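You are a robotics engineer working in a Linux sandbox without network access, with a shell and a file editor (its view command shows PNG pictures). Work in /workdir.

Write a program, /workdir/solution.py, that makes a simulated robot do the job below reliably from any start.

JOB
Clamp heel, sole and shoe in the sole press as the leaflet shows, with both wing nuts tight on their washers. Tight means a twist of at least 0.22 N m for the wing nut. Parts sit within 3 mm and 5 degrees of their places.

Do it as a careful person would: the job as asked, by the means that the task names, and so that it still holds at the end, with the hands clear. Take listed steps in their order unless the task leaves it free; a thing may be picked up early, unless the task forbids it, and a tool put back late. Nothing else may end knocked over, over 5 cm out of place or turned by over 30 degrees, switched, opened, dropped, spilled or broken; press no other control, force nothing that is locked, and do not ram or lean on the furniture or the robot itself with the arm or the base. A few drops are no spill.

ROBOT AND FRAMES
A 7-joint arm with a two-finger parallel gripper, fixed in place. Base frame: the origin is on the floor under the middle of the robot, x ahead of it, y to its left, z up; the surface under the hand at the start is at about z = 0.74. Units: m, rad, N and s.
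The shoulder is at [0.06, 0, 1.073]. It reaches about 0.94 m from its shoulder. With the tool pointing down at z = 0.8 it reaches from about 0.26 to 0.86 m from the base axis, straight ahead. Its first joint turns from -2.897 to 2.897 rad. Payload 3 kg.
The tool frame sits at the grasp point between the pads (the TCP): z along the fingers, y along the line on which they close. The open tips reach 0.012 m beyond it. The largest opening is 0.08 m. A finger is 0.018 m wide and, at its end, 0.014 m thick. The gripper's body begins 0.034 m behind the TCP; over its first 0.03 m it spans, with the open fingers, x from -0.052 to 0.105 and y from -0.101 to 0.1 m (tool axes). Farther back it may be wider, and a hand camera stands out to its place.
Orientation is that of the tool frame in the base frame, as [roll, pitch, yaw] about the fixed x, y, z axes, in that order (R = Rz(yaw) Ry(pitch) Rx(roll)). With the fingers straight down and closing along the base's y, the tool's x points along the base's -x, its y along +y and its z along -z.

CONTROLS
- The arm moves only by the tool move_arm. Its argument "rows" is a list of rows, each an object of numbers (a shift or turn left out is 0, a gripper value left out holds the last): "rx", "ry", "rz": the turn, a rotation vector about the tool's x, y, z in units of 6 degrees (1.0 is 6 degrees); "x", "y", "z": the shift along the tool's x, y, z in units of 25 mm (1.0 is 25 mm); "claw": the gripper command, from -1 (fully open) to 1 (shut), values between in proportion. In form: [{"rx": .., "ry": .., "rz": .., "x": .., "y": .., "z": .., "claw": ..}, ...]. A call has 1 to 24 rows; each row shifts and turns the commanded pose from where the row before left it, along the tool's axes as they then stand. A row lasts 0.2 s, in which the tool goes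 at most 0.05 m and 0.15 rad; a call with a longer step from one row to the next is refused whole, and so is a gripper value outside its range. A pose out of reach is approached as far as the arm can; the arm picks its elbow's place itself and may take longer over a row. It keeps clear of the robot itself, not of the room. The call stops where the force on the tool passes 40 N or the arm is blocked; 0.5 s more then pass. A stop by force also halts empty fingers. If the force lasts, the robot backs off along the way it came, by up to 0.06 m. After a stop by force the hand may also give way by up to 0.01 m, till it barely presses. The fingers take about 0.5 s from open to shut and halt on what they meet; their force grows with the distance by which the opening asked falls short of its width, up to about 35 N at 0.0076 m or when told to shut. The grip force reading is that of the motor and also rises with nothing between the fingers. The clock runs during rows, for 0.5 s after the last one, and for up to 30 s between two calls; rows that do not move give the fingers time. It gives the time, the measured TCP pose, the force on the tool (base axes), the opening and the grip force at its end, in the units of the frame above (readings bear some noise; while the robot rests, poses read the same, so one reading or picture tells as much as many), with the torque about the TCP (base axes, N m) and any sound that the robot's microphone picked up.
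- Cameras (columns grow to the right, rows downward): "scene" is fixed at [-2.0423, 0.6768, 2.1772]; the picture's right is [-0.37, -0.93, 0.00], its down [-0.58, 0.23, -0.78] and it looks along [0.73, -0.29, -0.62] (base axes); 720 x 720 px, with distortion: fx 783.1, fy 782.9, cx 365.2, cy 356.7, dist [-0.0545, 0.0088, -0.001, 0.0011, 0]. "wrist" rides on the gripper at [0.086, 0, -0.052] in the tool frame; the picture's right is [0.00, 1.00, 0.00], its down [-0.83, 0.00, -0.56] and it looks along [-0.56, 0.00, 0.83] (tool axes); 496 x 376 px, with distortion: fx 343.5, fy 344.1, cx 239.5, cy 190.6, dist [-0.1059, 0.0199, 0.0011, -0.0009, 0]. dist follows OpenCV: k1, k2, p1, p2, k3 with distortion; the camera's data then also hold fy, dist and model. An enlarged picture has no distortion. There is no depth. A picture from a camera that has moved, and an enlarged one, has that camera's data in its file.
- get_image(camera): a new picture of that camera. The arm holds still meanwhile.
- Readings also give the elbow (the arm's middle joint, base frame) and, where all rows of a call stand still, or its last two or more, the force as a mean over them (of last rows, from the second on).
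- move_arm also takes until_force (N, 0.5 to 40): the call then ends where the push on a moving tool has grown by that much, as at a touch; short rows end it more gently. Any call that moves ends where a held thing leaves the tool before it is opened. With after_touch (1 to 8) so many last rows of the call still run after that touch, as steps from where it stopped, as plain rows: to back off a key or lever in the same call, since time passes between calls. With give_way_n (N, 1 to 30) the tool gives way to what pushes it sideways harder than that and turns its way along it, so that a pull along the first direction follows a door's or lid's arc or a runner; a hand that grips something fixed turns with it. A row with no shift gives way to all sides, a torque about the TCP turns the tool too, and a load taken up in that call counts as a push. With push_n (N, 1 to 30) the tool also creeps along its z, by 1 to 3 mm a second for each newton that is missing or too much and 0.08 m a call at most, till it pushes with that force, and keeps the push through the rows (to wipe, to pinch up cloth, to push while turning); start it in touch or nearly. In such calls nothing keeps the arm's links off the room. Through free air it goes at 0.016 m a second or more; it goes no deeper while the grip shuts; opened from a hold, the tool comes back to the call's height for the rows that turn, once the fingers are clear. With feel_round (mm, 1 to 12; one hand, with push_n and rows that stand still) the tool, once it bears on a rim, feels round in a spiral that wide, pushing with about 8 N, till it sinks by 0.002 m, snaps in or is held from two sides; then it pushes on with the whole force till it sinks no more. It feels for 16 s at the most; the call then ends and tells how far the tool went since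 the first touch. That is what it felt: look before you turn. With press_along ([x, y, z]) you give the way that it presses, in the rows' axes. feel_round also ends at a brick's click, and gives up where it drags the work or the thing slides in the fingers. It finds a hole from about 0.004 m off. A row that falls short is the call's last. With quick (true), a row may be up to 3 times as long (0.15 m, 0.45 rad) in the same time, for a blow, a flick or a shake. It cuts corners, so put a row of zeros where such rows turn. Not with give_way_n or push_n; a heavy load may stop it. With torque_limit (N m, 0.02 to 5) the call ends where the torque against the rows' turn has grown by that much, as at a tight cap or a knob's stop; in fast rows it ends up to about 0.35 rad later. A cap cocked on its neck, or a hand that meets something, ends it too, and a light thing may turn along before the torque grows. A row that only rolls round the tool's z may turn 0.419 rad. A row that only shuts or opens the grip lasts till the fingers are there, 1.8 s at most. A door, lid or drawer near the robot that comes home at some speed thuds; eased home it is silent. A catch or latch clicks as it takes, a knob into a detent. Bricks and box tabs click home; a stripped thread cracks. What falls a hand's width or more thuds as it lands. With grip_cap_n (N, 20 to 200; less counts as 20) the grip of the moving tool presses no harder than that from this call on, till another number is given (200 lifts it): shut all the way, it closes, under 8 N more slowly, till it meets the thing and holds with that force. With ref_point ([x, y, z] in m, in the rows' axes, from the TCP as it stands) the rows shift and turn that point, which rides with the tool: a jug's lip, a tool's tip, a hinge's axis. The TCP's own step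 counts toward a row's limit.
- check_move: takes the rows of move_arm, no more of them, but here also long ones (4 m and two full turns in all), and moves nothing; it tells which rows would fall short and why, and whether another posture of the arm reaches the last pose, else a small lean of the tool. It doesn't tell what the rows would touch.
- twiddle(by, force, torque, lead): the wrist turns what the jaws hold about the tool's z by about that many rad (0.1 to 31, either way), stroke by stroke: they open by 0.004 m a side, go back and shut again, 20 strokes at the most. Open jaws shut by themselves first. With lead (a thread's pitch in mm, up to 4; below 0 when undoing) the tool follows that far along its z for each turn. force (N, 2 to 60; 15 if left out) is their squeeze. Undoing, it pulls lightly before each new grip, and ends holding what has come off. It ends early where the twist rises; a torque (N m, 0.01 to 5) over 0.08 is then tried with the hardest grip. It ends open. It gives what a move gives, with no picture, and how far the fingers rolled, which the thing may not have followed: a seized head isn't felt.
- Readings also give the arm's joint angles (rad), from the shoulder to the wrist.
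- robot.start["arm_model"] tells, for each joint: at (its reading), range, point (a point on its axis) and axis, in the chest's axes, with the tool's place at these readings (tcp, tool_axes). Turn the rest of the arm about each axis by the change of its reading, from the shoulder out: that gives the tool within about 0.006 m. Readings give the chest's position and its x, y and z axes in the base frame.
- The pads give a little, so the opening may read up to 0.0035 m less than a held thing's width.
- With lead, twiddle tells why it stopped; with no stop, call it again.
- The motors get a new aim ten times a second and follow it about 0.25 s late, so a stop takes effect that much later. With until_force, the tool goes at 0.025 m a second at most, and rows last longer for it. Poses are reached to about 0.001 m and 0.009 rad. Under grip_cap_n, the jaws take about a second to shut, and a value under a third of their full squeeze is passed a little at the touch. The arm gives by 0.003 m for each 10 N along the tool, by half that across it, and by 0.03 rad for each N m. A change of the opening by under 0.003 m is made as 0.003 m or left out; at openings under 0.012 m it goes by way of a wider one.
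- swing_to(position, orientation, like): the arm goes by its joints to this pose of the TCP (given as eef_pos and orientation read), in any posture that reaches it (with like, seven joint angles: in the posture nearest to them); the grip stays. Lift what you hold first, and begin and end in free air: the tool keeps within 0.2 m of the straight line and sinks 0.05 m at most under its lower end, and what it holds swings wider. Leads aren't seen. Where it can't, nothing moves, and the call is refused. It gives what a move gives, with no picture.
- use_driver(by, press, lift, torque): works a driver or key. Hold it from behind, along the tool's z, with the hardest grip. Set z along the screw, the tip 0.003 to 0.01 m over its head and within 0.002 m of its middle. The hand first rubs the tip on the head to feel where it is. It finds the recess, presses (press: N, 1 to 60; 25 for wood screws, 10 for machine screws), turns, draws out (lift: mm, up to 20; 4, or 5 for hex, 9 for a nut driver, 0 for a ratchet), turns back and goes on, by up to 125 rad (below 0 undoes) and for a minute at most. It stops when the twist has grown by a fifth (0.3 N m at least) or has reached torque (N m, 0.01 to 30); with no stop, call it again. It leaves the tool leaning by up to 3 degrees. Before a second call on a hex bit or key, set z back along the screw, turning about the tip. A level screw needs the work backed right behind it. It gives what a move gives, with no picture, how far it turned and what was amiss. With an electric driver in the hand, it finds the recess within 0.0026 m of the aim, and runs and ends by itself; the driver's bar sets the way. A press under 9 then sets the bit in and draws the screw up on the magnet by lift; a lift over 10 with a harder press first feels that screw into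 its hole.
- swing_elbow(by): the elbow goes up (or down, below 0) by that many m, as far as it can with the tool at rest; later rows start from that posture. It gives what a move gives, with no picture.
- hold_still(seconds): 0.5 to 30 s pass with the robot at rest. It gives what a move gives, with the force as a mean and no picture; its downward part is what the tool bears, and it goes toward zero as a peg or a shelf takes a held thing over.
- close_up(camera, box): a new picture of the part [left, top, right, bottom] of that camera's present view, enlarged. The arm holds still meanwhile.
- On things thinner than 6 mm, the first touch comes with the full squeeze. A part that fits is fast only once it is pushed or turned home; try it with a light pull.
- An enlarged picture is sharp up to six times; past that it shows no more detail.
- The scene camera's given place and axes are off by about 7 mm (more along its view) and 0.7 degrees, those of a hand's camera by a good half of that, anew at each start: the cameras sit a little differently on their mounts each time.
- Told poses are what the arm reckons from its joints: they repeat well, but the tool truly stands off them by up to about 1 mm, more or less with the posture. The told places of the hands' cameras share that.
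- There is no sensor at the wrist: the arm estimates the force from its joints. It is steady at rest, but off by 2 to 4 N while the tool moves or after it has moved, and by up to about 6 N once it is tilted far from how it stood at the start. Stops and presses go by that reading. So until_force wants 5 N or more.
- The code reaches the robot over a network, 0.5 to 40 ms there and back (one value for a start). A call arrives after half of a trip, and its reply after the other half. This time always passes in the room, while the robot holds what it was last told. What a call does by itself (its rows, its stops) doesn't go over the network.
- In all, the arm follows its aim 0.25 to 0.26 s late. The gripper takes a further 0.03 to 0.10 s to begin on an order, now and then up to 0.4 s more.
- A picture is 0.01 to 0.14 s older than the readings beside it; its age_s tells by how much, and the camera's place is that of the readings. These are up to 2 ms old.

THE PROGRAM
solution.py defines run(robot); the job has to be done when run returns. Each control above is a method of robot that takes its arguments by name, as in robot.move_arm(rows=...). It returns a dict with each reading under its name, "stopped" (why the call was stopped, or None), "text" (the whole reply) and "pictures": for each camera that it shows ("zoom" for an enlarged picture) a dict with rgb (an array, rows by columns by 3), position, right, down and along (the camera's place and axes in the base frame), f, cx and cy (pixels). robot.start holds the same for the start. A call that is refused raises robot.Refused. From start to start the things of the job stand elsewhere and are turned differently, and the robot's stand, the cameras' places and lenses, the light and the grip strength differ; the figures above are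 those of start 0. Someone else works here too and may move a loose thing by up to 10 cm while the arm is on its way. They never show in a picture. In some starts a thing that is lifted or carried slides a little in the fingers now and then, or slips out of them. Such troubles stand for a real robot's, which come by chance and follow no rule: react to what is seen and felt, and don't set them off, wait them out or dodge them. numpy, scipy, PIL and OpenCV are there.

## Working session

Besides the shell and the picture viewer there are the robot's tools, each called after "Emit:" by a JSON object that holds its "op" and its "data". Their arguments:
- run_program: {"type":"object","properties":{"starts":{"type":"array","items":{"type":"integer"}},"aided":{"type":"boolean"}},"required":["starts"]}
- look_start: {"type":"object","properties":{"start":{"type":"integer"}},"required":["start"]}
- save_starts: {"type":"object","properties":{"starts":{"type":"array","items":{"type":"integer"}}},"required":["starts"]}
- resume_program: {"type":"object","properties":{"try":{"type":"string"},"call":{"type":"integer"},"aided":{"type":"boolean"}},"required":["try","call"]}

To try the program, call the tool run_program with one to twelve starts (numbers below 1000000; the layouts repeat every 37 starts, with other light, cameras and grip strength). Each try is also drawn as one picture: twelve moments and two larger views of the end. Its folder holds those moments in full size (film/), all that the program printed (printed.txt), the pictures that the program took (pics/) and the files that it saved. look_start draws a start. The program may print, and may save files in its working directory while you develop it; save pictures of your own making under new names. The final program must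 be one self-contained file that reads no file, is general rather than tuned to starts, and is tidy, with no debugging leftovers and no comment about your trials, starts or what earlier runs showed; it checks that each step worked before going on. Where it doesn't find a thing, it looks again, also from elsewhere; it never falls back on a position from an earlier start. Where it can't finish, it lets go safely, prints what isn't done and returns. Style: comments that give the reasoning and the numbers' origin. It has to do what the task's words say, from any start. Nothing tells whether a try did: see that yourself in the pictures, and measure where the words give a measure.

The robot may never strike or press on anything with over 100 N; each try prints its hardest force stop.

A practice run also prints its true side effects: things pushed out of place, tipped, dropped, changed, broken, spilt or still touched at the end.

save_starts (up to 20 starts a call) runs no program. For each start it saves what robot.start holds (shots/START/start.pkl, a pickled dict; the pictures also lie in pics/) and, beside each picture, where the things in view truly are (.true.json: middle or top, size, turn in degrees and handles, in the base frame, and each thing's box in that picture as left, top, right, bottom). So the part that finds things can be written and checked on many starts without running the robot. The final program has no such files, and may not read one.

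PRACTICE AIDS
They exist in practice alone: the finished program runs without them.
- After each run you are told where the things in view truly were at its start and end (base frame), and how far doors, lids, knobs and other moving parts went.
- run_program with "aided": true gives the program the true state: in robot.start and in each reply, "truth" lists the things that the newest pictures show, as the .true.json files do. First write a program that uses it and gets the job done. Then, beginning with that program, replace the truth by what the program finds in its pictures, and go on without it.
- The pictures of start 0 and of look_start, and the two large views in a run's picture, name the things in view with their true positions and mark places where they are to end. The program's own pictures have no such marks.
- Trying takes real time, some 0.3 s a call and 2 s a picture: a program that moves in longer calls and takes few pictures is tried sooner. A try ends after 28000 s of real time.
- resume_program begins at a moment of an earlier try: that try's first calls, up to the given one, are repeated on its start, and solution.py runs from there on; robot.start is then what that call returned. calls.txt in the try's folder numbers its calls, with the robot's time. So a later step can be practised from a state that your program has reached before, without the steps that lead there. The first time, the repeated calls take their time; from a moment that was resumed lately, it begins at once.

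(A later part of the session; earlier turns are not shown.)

View /workdir/m.png

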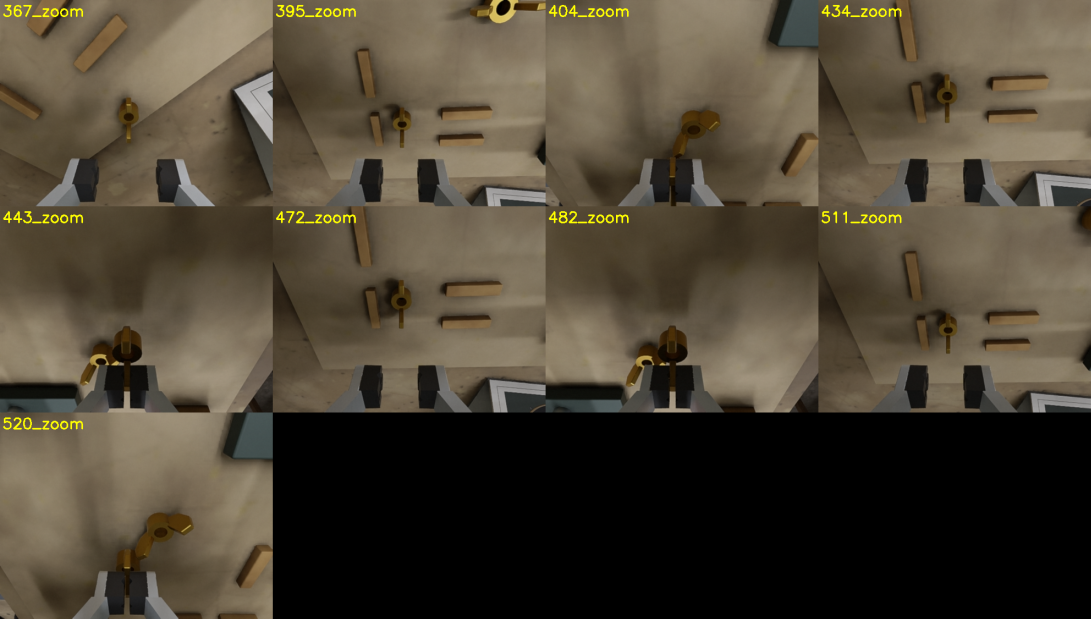

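```bash
cd /workdir && wc -l src/*.py && cat src/f_job.py
```

```text
   202 src/a_geom.py
   105 src/b_models.py
   342 src/c_sight.py
   195 src/d_arm.py
   388 src/e_plan.py
   659 src/f_job.py
  1891 total
from e_plan import *
# ---------------------------------------------------------------- the job

WORK_AREA = (-510, -250, BENCH_TOP), (575, 230, 170)   # the free bench, up to just over the studs
SURE = 0.62       # in close pictures right poses agree to 0.7 or more, look-alikes to under 0.6
FIRM = 0.45       # N m: the 0.22 asked for, and room for readings that scatter by 0.1
WOUND_OUT = -90   # the wrist's twist at the end of a stroke, well short of the joint's end
OVER_WINGS = 54   # the opening that passes a nut's wings, 42 mm across


class Mishap(Exception):
    """A step went wrong and may be tried again."""


class Stuck(Exception):
    """The job can't go on."""


class Eyes:
    """Keeps the picture of the scene, and moves the hand about in it."""

    def __init__(self, robot):
        self.robot, self.arm = robot, Arm(robot)
        self.lens = robot.start["pictures"]["wrist"]
        self.mount, self.gain = CAMERA, None
        self.press, self.board, self.leaflet = self.fixtures = [Thing(PRESS), Thing(BOARD), Thing(LEAFLET)]
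        self.parts = parts_in_order()
        self.load = None     # what the hand holds, with its pose in the tool frame
        self.failures = []   # tool poses at which a grasp came to nothing
        self.idle_torques = []   # what is read with open fingers: the reading's own error

    def things(self, but=None):
        return [thing for thing in self.fixtures + self.parts if thing is not but and thing.pose is not None]

    def planner(self, but=None, nor=()):
        obstacles = [thing for thing in self.things(but) if thing not in nor]
        return Planner(self.arm, obstacles, self.board.pose, self.failures)

    def travel(self, goal, but=None):
        """Moves the hand to a pose, clear of all known things but one. With a load it goes more slowly."""
        arm = self.arm
        for _ in range(3):   # near the base, the arm can fall short while its elbow goes round
            path = self.planner(but).route(arm.target, goal, arm.opening, self.load)
            if arm.move(*path, pace=31 if self.load else 45, settle=2):
                return
            if arm.reply["stopped"]:
                raise Mishap(f"a move was {arm.reply['stopped'].split(';')[0]}")
        raise Mishap("the arm fell short")

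    def snap(self, point=None, field=None):
        """A picture: whole, or enlarged to field mm across at a point."""
        size = np.array(self.lens["rgb"].shape[1::-1])
        middle = half = size / 2
        if point is not None:
            seen = carry(inv(self.arm.pose @ self.mount), point)
            flat, (k1, k2) = seen[:2] / seen[2], self.lens["dist"][:2]
            distorted = flat * (1 + k1 * (flat @ flat) + k2 * (flat @ flat) ** 2)
            middle = distorted * self.lens["f"] + [self.lens["cx"], self.lens["cy"]]
            half = half * min(1, field / seen[2] * self.lens["f"] / size[0])
            middle = np.clip(middle, half, size - half)
        reply = self.robot.close_up(camera="wrist", box=np.r_[middle - half, middle + half].tolist())
        picture = reply["pictures"]["zoom"]
        gain = colour_gain([picture["rgb"]]) if self.gain is None else self.gain
        return View(picture, self.arm.pose, self.mount, self.arm.opening, gain)

    def viewpoint(self, point, distance, heading, slant):
        """The tool's pose when the camera looks at a point, toward heading and slant off the vertical."""
        camera = shift(*point) @ turn(z=heading) @ turn(y=-slant) @ DOWN @ turn(z=90) @ shift(z=-distance)
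        return camera @ inv(self.mount)

    def look(self, point, distance, field, sides):
        """Pictures of a point from several sides, each (heading from the point's bearing, slant), or
        from as near them as the arm gets."""
        views, planner = [], self.planner()
        changes = sorted(((h, s, d) for h in range(-60, 61, 20) for s in range(-30, 31, 10) for d in (0, 60)),
                         key=lambda change: abs(change[0]) + 1.5 * abs(change[1]) + change[2] / 2)
        for heading, slant in sides:
            for h, s, d in changes:
                T = self.viewpoint(point, distance + d, self.arm.bearing(point) + heading + h, slant + s)
                if T[2, 3] > 110 and planner.room(T, self.arm.opening) > 30 and planner.arm_room(T) > 29:
                    self.travel(T)
                    if planner.room(T, self.arm.opening) > 55:
                        self.arm.raise_elbow()
                    views.append(self.snap(point, field))
                    break
        return views

    def move_frame(self, T, views):
        self.arm.frame = self.arm.frame @ T
        for view in views:
            view.tool, view.camera = inv(T) @ view.tool, inv(T) @ view.camera

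    def find_press(self):
        """Sweeps the camera over the bench, high above everything on it, until the press shows."""
        arm = self.arm
        arm.frame = shift(z=740 - BENCH_TOP)   # the bench's given height, and the board on it
        arm.move(shift(z=max(0, 310 - arm.target[2, 3])) @ arm.target)
        ahead = arm.bearing(arm.pose[:3, 3])
        for reach, swing in ((reach, swing) for reach in (580, 450) for swing in (0, 30, -30, 60, -60, 90, -90)):
            point = carry(shift(*arm.shoulder[:2]) @ turn(z=ahead + swing), (reach, 0, 0))
            T = self.viewpoint(point, 560, ahead + swing, 12)
            if arm.reaches(T) and arm.move(T, settle=2):
                arm.raise_elbow()
                view = self.snap()
                view.expect([], slack=8)
                score, pose = recognise(PRESS, [np.eye(4)], [view], (-400, -900, 5), (1000, 900, 25))
                plate = PRESS.points[PRESS.owner == 0]
                if score > 0.45 and view.shows(carry(pose, plate))[2].mean() > 0.7 and self.calibrate(pose):
                    return
        raise Stuck("the press was not found")

    def calibrate(self, pose):
        """Fits the press and the camera's place on the hand to pictures from all round."""
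        arm, views, before = self.arm, [], self.arm.frame
        self.move_frame(shift(*pose[:2, 3]) @ turn(z=yaw_of(pose)), [])
        for x, field, heading, slant in ((0, 400, -70, 20), (-110, 260, 0, 5), (110, 260, 0, 40),
                                         (0, 400, 70, 20), (0, 400, 170, -25)):
            for change in (0, 10, 20, -10, -20, 30):
                T = self.viewpoint((x, 0, 12), 330 if x == 0 else 300, arm.bearing((0, 0)) + heading, slant + change)
                if T[2, 3] > 180 and arm.reaches(T):
                    arm.move(T, settle=2)
                    views.append(self.snap((x, 0, 12), field))
                    break
        gain = colour_gain([view.rgb for view in views])
        for view in views:
            view.balance(gain)
            view.expect([], slack=8)
        pose = np.eye(4)
        # The pictures hardly tell the bench's height from the camera's place along the tool, so the
        # height stays near the one given.
        for reach, rise in ((16, 0), (2, 0.4)):
            pose = fit(PRESS, pose, views, (20, 20, rise, 0, 0, 5), reach, mount_spread=(6, 6, 6, 1, 1, 1))
        score, pose = best_of(PRESS, [pose, pose @ turn(z=180)], views)
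        if len(views) < 4 or score < SURE:
            arm.frame = before
            arm.move(shift(z=max(0, 310 - arm.target[2, 3])) @ arm.target)
            return False
        self.mount, self.gain = inv(views[0].tool) @ views[0].camera, gain
        self.move_frame(pose, [])
        self.press.pose = self.board.pose = np.eye(4)
        return True

    def find_leaflet(self):
        """Until it is found, the leaflet is taken to stand right behind the board."""
        leaflet, views = self.leaflet, []
        leaflet.pose = shift(40, 200, BENCH_TOP)
        for side in ((0, 30), (25, 25), (-25, 25)):
            views += self.look((0, 190, 40), 520, 1000, [side])
            for view in views:
                view.expect(self.things(but=leaflet))
            score, pose = seek_near(leaflet, views)
            if score > SURE:
                leaflet.pose = pose
                return

    def survey(self, attempt=0, phantoms=()):
        """Seeks all loose parts in wide pictures of the whole work area; each attempt looks from another
        side. Phantoms are look-alikes that are not to be found again."""
        side = ((0, 10), (30, 25), (-30, 25), (150, 5))[attempt % 4]
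        points = [(x, -20, 0) for x in (-300, 0, 260, 400)][::1 if self.arm.pose[0, 3] < 0 else -1]
        views = [view for point in points
                 for view in self.look(point, 470, 1000, [(side[0] + 90 - self.arm.bearing(point), side[1])])]
        for part in self.parts:
            part.pose = part.pose if part.fitted else None
        self.follow_fixtures(views)
        self.check_fitted(views)
        loose = [part for part in self.parts if not part.fitted]
        # A second round finds what lies partly hidden by the things found in the first.
        for part in 2 * sorted(loose, key=lambda part: (part.shape is not SHOE, -part.shape.size)):
            if part.pose is None:
                for view in views:
                    view.expect(self.things() + list(phantoms))
                score, pose = recognise(part.shape, part.rests, views, *WORK_AREA, self.things())
                part.pose = pose if score > 0.4 else None
        for first, second in zip(loose, loose[1:]):   # of two alike, the one on the first stud is the first
            if first.shape is second.shape and second.pose is not None:
                if first.pose is None or gap_between(second.pose, first.goal)[0] < 30:
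                    first.pose, second.pose = second.pose, first.pose

    def check_fitted(self, views):
        """If the uppermost large part in the press shows somewhere else, it is loose again, with all after it."""
        for top in [part for part in self.parts[3::-1] if part.fitted]:
            for view in views:
                view.expect(self.things(but=top))
            if agreement(top.shape, top.pose, views) > 0.4:
                return
            score, pose = recognise(top.shape, top.rests, views, *WORK_AREA, self.things(but=top))
            if score < SURE or gap_between(pose, top.pose)[0] < 5:
                return
            for part in self.parts[self.parts.index(top):]:
                part.fitted, part.pose = False, None

    def follow_fixtures(self, views):
        """Press, board and leaflet stand loose as well. What is no longer in its place is sought nearby."""
        for thing in (self.press, self.leaflet):
            for view in views:
                view.expect(self.things(but=thing))
            poses = [fit(thing.shape, thing.pose, views, SLIDING, reach) for reach in (4, 12)]
            score, pose = best_of(thing.shape, poses, views)
            if score < SURE:
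                score, pose = seek_near(thing, views)
            if score > max(0.5, agreement(thing.shape, thing.pose, views) + 0.05):
                thing.pose = pose
        moved = self.press.pose
        for view in views:
            view.expect(self.things(but=self.board))
        self.board.pose = best_of(BOARD, [moved @ self.board.pose, self.board.pose], views)[1]
        self.move_frame(moved, views)
        for thing in self.fixtures:
            thing.pose = inv(moved) @ thing.pose

    def refit_press(self, views, but=None, near=True):
        """Follows the press if it has been pushed a little. Near it, this also takes out the arm's local error."""
        for view in views:
            held = [Thing(self.load.shape, view.tool @ self.load.pose)] if self.load else []
            view.expect(self.things(but)[1:] + held)
        steady = fit(PRESS, np.eye(4), views, (1.5, 1.5, 0.15, 0, 0, 0.1), 2)
        poses = [fit(PRESS, shift(x), views, (8, 8, 0.15, 0, 0, 1), 5) for x in (-6, 0, 6)]
        score, pushed = best_of(PRESS, poses, views)
        if score > max(SURE, agreement(PRESS, steady, views) + 0.07):
            self.move_frame(pushed, views)
        elif near:
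            self.move_frame(steady, views)

    def inspect(self, part, attempt=0):
        """Looks closely at where the part is thought to be. True if it is there; else its pose becomes
        the best new guess, or None."""
        middle, size = part.middle, part.shape.size
        near = norm(middle - part.goal[:3, 3]) < 50
        sides = [(-50 + 20 * (attempt % 3), 32), (10, 8), (65 + 20 * (attempt % 3), 32)]
        if part.shape is SHOE and near:   # only from across the press does the last show under the bar
            sides = [(heading - self.arm.bearing(middle), slant) for heading, slant in ((55, 45), (125, 45), (265, 38))]
        elif part.shape is BAR or attempt > 1:   # the bar's ends are told apart by the blocks under it
            sides.append((178, 38))
        if self.arm.twist(self.arm.pose) >= 10:   # the side nearest to the wrist's present turn comes first
            sides.reverse()
        views = self.look(middle, 250 + 0.42 * size, 1.25 * size + 60, sides)
        if near or part.shape is BAR:   # once held, the bar hides the press
            self.refit_press(views, near=near)
        for view in views:
            view.expect(self.things(but=part))
        half = size / 2 + 35
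        low, high = np.maximum(middle - half, WORK_AREA[0]), np.minimum(middle + half, WORK_AREA[1])
        score, pose = recognise(part.shape, part.rests, views, low, high, self.things(but=part), [part.pose])
        part.pose = pose if score > 0.35 else None
        # Deep shade lowers the agreement, so later attempts ask for less.
        if score < max(0.5, SURE - 0.03 * attempt) or norm(part.middle - middle) > 25 + size / 10:
            return False
        # What seems to lie nearly flat does, and in the press at its known height; the fit is better for that.
        if tilt_of(pose) < 4:
            flat = shift(*part.middle) @ turn(z=yaw_of(pose)) @ shift(*-part.shape.middle)
            seated = [(part.goal, SLIDING, 4)] if near and not part.spins else []
            for start, spread, reach in [(flat, STANDING, 2)] + seated:
                flat = fit(part.shape, start, views, spread, reach)
                if agreement(part.shape, flat, views) > score - 0.04:
                    part.pose = flat
        # Nor does a part sink into the board or hover just over it.
        board = placed([self.board])
        height = clearance(placed([part]), board)
        lowered = Thing(part.shape, shift(z=-height) @ part.pose)
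        if abs(height) < 1.5 and abs(clearance(placed([lowered]), board)) < 0.05:
            part.pose = shift(z=-height / 2) @ part.pose
        return True

    def locate(self, part):
        """Finds a part for sure. Wide and close looks take turns, each time from other sides."""
< truncated lines 275-358 >
...   for x, z, reach in ((0, 0, 2), (-3, 0, 2), (3, 0, 2), (0, 2, 2), (0, 0, 6), (0, 4, 10))]
        pads = placed([Thing(fingers(round(self.arm.opening)), np.eye(4))])
        score, pose = best_of(shape, [T for T in slid if clearance(pads, placed([Thing(shape, T)])) < 1], riding)
        self.load.pose = pose if score > max(0.5, agreement(shape, steady, riding) + 0.05) else steady

    def put(self, part, grasp, pose, fitting):
        """Carries the held part to a pose and lowers it until it rests. The fingers stay shut."""
        arm = self.arm
        over = shift(z=part.drop_in if fitting else 12 - part.shape.corners[:, 2].min() / 3) @ pose
        views = []
        if fitting and part.spins:   # with the camera right over the stud, its place is seen best
            heading = turn(z=heading_of(pose @ grasp.pose))
            ahead = [shift(*carry(heading, (x, 0, 20))) @ over @ inv(self.load.pose) for x in (60, 40, 20)]
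            for T in [T for T in ahead if arm.reaches(T)][:1]:
                self.travel(T, but=part)
                views.append(self.snap())
        self.travel(shift(z=8) @ over @ inv(self.load.pose), but=part)
        if not self.holds(grasp.width):
            raise Mishap(f"the {part.name} slipped out")
        views.append(self.snap())
        self.see_load(part, views[-1:])
        if fitting:
            self.refit_press(views, but=part)
        tool = pose @ inv(self.load.pose)
        if gap_between(tool, pose @ grasp.pose)[1] > 3 and \
                self.planner(but=part).release_cost(grasp._replace(pose=inv(self.load.pose)), pose) == np.inf:
            if fitting:
                raise Mishap(f"the {part.name} turned in the fingers")
            tool = pose @ grasp.pose
        if self.lower(over @ inv(pose) @ tool, 4) < 2:
            arm.trim(over @ inv(pose) @ tool)
        # On top of a pin or stud, a part stands this much too high, or more.
        too_high = (1.2 if part.shape is NUT else 6) if fitting else 10
        beyond = 2.5 if fitting else 4
        short = self.lower(shift(z=-beyond) @ tool, 2.5 if fitting and not part.spins else 1.5) - beyond
        # Then it is tried again in small steps all round. Sliding it under load would drag the parts below.
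        for step, angle in product((1, 2) * fitting, range(0, 360, 60)):
            if short > too_high and self.holds(grasp.width):
                beside = shift(*carry(turn(z=angle + 30 * step), (step * (0.9 if part.spins else 1.2), 0, 0))) @ tool
                arm.move(shift(z=1.5) @ arm.target, shift(z=short + 1.5) @ beside, pace=1.5, until_force=10)
                short = self.lower(shift(z=-beyond) @ beside, 1.5) - beyond
        if short > too_high or not self.holds(grasp.width):
            raise Mishap(f"the {part.name} did not go down")
        if not fitting:
            self.ease(short + beyond)

    def let_go(self, wide=False):
        """Opens slowly, so that a tilted part rolls down along the finger, and draws the hand out."""
        arm = self.arm
        arm.jaws(*np.minimum(np.arange(max(arm.opening - 4, 14), 84 if wide else max(arm.opening, 14) + 12, 3.5), 80))
        self.load = None
        arm.move(arm.target @ shift(z=-HOVER), pace=12)

    def recover(self, part, grasp, source):
        """After a mishap, a part that is still held goes back to where it came from, unless it is stuck."""
        arm = self.arm
        if self.load and self.holds(grasp.width) and self.lift(part):
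            with suppress(Mishap):
                self.travel(shift(z=max(20, part.drop_in)) @ source @ grasp.pose, but=part)
        if self.load and self.holds(grasp.width):
            self.ease(self.lower(shift(z=BENCH_TOP - arm.target[2, 3]) @ arm.target, 2))
        self.let_go()

    def in_the_way(self, part):
        """Loose parts without which the hand could get at this one, each with the room that the hand needs."""
        loose = [other for other in self.things(but=part) if other in self.parts and not other.fitted]
        loose.sort(key=lambda other: clearance(placed([part]), placed([other]), 150.0))
        for gone in [[other] for other in loose[:3]] + [loose] * bool(loose):
            grasp = self.planner(but=part, nor=gone).plan(part).grasp
            if grasp:
                tool = part.pose @ grasp.pose
                room = placed(Thing(shape, tool @ shift(z=z)) for shape in (HAND, fingers(80)) for z in (0, -HOVER))
                yield min(gone, key=lambda other: clearance(room, placed([other]), 150.0)), room

    def advance(self, part, aside):
        """Takes the part one move further, or else makes room for that."""
        plan = self.planner(but=part).plan(part, aside)
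        if plan.grasp:
            return self.carry_out(part, plan)
        for other, room in self.in_the_way(part):
            if not self.inspect(other):
                return
            planner = self.planner(but=other)
            planner.reserved = room
            plan = planner.plan(other, aside=True)
            if plan.grasp:
                return self.carry_out(other, plan)
        self.drag(part)

    def drag(self, part):
        """Slides a part into the open with the shut fingertips."""
        arm = self.arm
        start, way, on_top = self.planner(but=part).stroke(part)
        if start is None:
            raise Mishap(f"the {part.name} can't be taken as it lies")
        self.failures.append(start)   # if the part stays where it is, the next stroke is another one
        self.travel(start @ shift(z=-HOVER))
        arm.jaws(0)
        if self.lower(start @ shift(z=-4), 4, force=8) < 3:
            self.lower(shift(z=-8 * on_top) @ start, 0.6, force=5)
            arm.move(way @ shift(z=-0.7 * on_top) @ arm.target, pace=3, until_force=10)
            part.pose = shift(*(arm.pose - start)[:2, 3]) @ part.pose
        arm.move(arm.target @ shift(z=-HOVER), pace=12)

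    def carry_out(self, part, plan):
        """Picks, carries and lets go. A grasp counts as failed until the part is up."""
        source, (_, grasp, pose, rest) = part.pose, plan
        try:
            self.failures.append(source @ grasp.pose)
            self.pick(part, grasp)
            self.failures.pop()
            self.put(part, grasp, pose, fitting=rest is None)
        except (Mishap, self.robot.Refused):
            self.recover(part, grasp, source)
            raise
        part.pose = pose if rest is None else rest
        if rest is None and part.shape is NUT:
            self.start_thread(part)
        self.let_go(wide=tilt_of(inv(pose) @ part.pose) > 3)

    def check_shoe(self):
        """The pins leave the shoe 5 mm of play, so work on the bar can shift it. Then all over it comes off again."""
        shoe, bar = self.parts[2:4]
        shoe.fitted = False
        self.locate(shoe)
        shoe.fitted = shoe.is_in_place(slack=0.7)
        for part in self.parts[:2:-1]:
            if not shoe.fitted and (part.fitted or part is bar):
                part.fitted = False
                self.bring(part, aside=True)

    def bring(self, part, aside=False):
        """Looks, moves the part, and looks again, until it is in its place (or upright beside the press)."""
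        earlier = [] if aside else self.parts[:self.parts.index(part)]
        for attempt in range(12):
            try:
                for other in earlier:
                    if not other.fitted:
                        self.bring(other)
                self.locate(part)
                if aside:
                    if tilt_of(part.pose) < 30 and not over_press(carry(part.pose, part.shape.points), 0).any():
                        return
                else:
                    part.fitted = part.is_in_place(slack=min(attempt / 10, 0.6))
                    if part is self.parts[3] and over_press(part.middle) or part is self.parts[5] and part.fitted:
                        self.check_shoe()
                if all(other.fitted for other in earlier) and part.pose is not None:
                    if part.fitted:
                        return
                    self.advance(part, aside)
            except (Mishap, self.robot.Refused) as mishap:
                print(f"Trying again: {mishap}.")
                # Other things may have been moved as well. Without a pose for this one, all are sought anew.
                part.fitted, part.pose = False, None
        raise Stuck(f"the {part.name} could not be fitted")


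class Job(Hands):
    """Works the wing nuts, and keeps the order of the steps."""

    def start_thread(self, nut):
        """Two thirds of a turn about the held nut's own axis, pressing lightly, let the thread take."""
        arm = self.arm
        axis = (arm.target @ self.load.pose)[:3, 3]
        arm.follow([shift(*axis) @ turn(z=-angle) @ shift(*-axis) @ arm.target for angle in range(8, 241, 8)],
                   push_n=5, torque_limit=0.3)
        arm.aim = arm.told.copy()
        nut.pose = shift(z=-0.7) @ nut.goal @ turn(z=yaw_of(arm.pose @ self.load.pose))

    def reach_nut(self, nut):
        """Sets the open fingers beside the hub, with the wrist wound back for a stroke."""
        arm = self.arm

        def beside():
            T = tool_at(*nut.pose[:2, 3], NUT_SEAT + 15.5, yaw_of(nut.pose))   # fingertips just over the washer
            return T if 10 < arm.twist(T) <= 190 else T @ turn(z=180)

        arm.jaws(OVER_WINGS)
        self.travel(shift(z=HOVER) @ beside())
        arm.raise_elbow()
        views = [self.snap(nut.middle, 90)]
        views[0].expect(self.things(but=nut))
        poses = [fit(NUT, nut.pose @ turn(z=a), views, (1, 1, 0.2, 0, 0, 15), 4) for a in range(0, 180, 20)]
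        score, pose = best_of(NUT, poses, views)
        if score < 0.5:
            raise Mishap(f"the {nut.name} is not on its stud")
        nut.pose = pose
        arm.move(shift(z=30) @ beside())
        if self.lower(beside(), 5, force=8) > 3:
            raise Mishap(f"the fingers met something at the {nut.name}")
        arm.trim(beside())

    def leave_nut(self):
        arm = self.arm
        self.idle_torques.append(arm.torque)
        arm.aim = arm.told.copy()
        arm.move(shift(z=HOVER) @ arm.target, pace=20)

    def screw(self, nut, angle, pressed=0):
        """Turns a free-running nut on, stroke by stroke, the first ones pressed."""
        arm = self.arm
        self.reach_nut(nut)
        place = arm.pose[:3, 3]
        while True:
            arm.jaws(0)
            before = arm.twist(arm.pose)
            stroke = min(angle, before - WOUND_OUT)
            free = arm.roll(stroke, 15, torque_limit=0.3, **({"push_n": 4} if pressed > 0 else {}))
            gone = before - arm.twist(arm.pose)
            nut.pose = nut.pose @ turn(z=-gone) @ shift(z=-PITCH * gone / 360)
            angle, pressed = angle - stroke, pressed - 1
            arm.jaws(OVER_WINGS)
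            arm.aim = arm.told.copy()
            if angle < 10 or not free:
                return self.leave_nut()
            arm.roll(-180, 23)
            if norm(arm.pose[:3, 3] - place) > 0.9:
                arm.trim(tool_at(*place, heading_of(arm.pose)))

    def gap_under(self, nut, washer):
        """The gap between a nut and its washer, from low pictures that show both."""
        views = self.look(washer.middle + [0, 0, 8], 260, 75, [(-70, 52), (50, 52), (150, 45)])
        spread = (1, 1, 4, 0, 0, 15)
        for view in views:
            view.expect(self.things(but=nut))
        poses = [fit(NUT, shift(z=z - nut.pose[2, 3]) @ nut.pose, views, spread, 4) for z in (NUT_START, NUT_SEAT + 2)]
        score, pose = best_of(NUT, poses, views)
        if score < SURE:
            raise Mishap(f"the {nut.name} is not on its stud")
        nut.pose = pose
        for view in views:
            view.expect(self.things(but=washer))
        return nut.pose[2, 3] - fit(WASHER, washer.goal, views, (1, 1, 2, 0, 0, 0), 2)[2, 3] - (NUT_SEAT - BAR_TOP)

    def tighten(self, nut):
        """Gives a nut a quarter turn. If it comes to bear, it goes on in small steps until the twist is
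        well over the one asked for. The pads slip on the hub then, until the wings meet their edges."""
        arm = self.arm
        self.reach_nut(nut)
        arm.jaws(0)
        twist, end = 0, max(WOUND_OUT, arm.twist(arm.pose) - 170)
        if not arm.roll(90, 3.8, torque_limit=0.2):
            while twist < FIRM and arm.twist(arm.target) > end and arm.roll(2 if twist > 0.3 else 4, 2):
                twist = arm.torque - np.mean(self.idle_torques or 0)
        arm.jaws(OVER_WINGS)
        self.leave_nut()
        return twist >= FIRM

    def clamp(self):
        """The bar rocks on the shoe, so both nuts come down to their washers before either bears."""
        washers, nuts = self.parts[4:6], self.parts[6:]
        for nut, washer in zip(nuts, washers):
            gap = nut.pose[2, 3] - NUT_SEAT
            for _ in range(5):
                if gap > 2.2:
                    self.screw(nut, (gap - 1) / PITCH * 360, pressed=2 * (gap > 6))
                gap = self.gap_under(nut, washer)
                if gap <= 2.2:
                    break
            else:
                raise Mishap(f"the {nut.name} does not run down")
            if gap > 0.2:
                self.screw(nut, gap / PITCH * 360)
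        # Drawing up one nut can ease the other, so it takes a second round in which both are firm.
        firm = 0
        for nut in nuts * 10:
            firm = firm + 1 if self.tighten(nut) else 0
            if firm == 4:
                return
        raise Mishap("the wing nuts did not come tight")

    def work(self):
        """Does whatever is left of the job."""
        if self.press.pose is None:
            self.arm.jaws(80)
            self.find_press()
        self.find_leaflet()
        for nut in self.parts[6:]:
            nut.fitted = False
        self.survey()
        # A bar that lies on its side is set on its stands while there is still room round the press.
        bar = self.parts[3]
        if bar.pose is None or tilt_of(bar.pose) > 30:
            self.bring(bar, aside=True)
        for part in self.parts:
            if not part.fitted:
                self.bring(part)
        self.clamp()

    def withdraw(self):
        """Leaves the hand open and a hand's breadth over the wing nuts."""
        self.arm.jaws(max(self.arm.opening, OVER_WINGS))
        self.arm.move(shift(z=max(0, 280 - self.arm.target[2, 3])) @ self.arm.target, pace=25)


def run(robot):
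    job = Job(robot)
    for _ in range(4):
        try:
            return job.work()
        except (Mishap, robot.Refused) as mishap:
            print(f"Trying again: {mishap}.")
        except Stuck as reason:
            print(f"Giving up: {reason}.")
            break
        finally:
            job.withdraw()
    left = [f"fitting the {part.name}" for part in job.parts if not part.fitted] + ["tightening the wing nuts"]
    print(f"Not done: {', '.join(left)}.")
```

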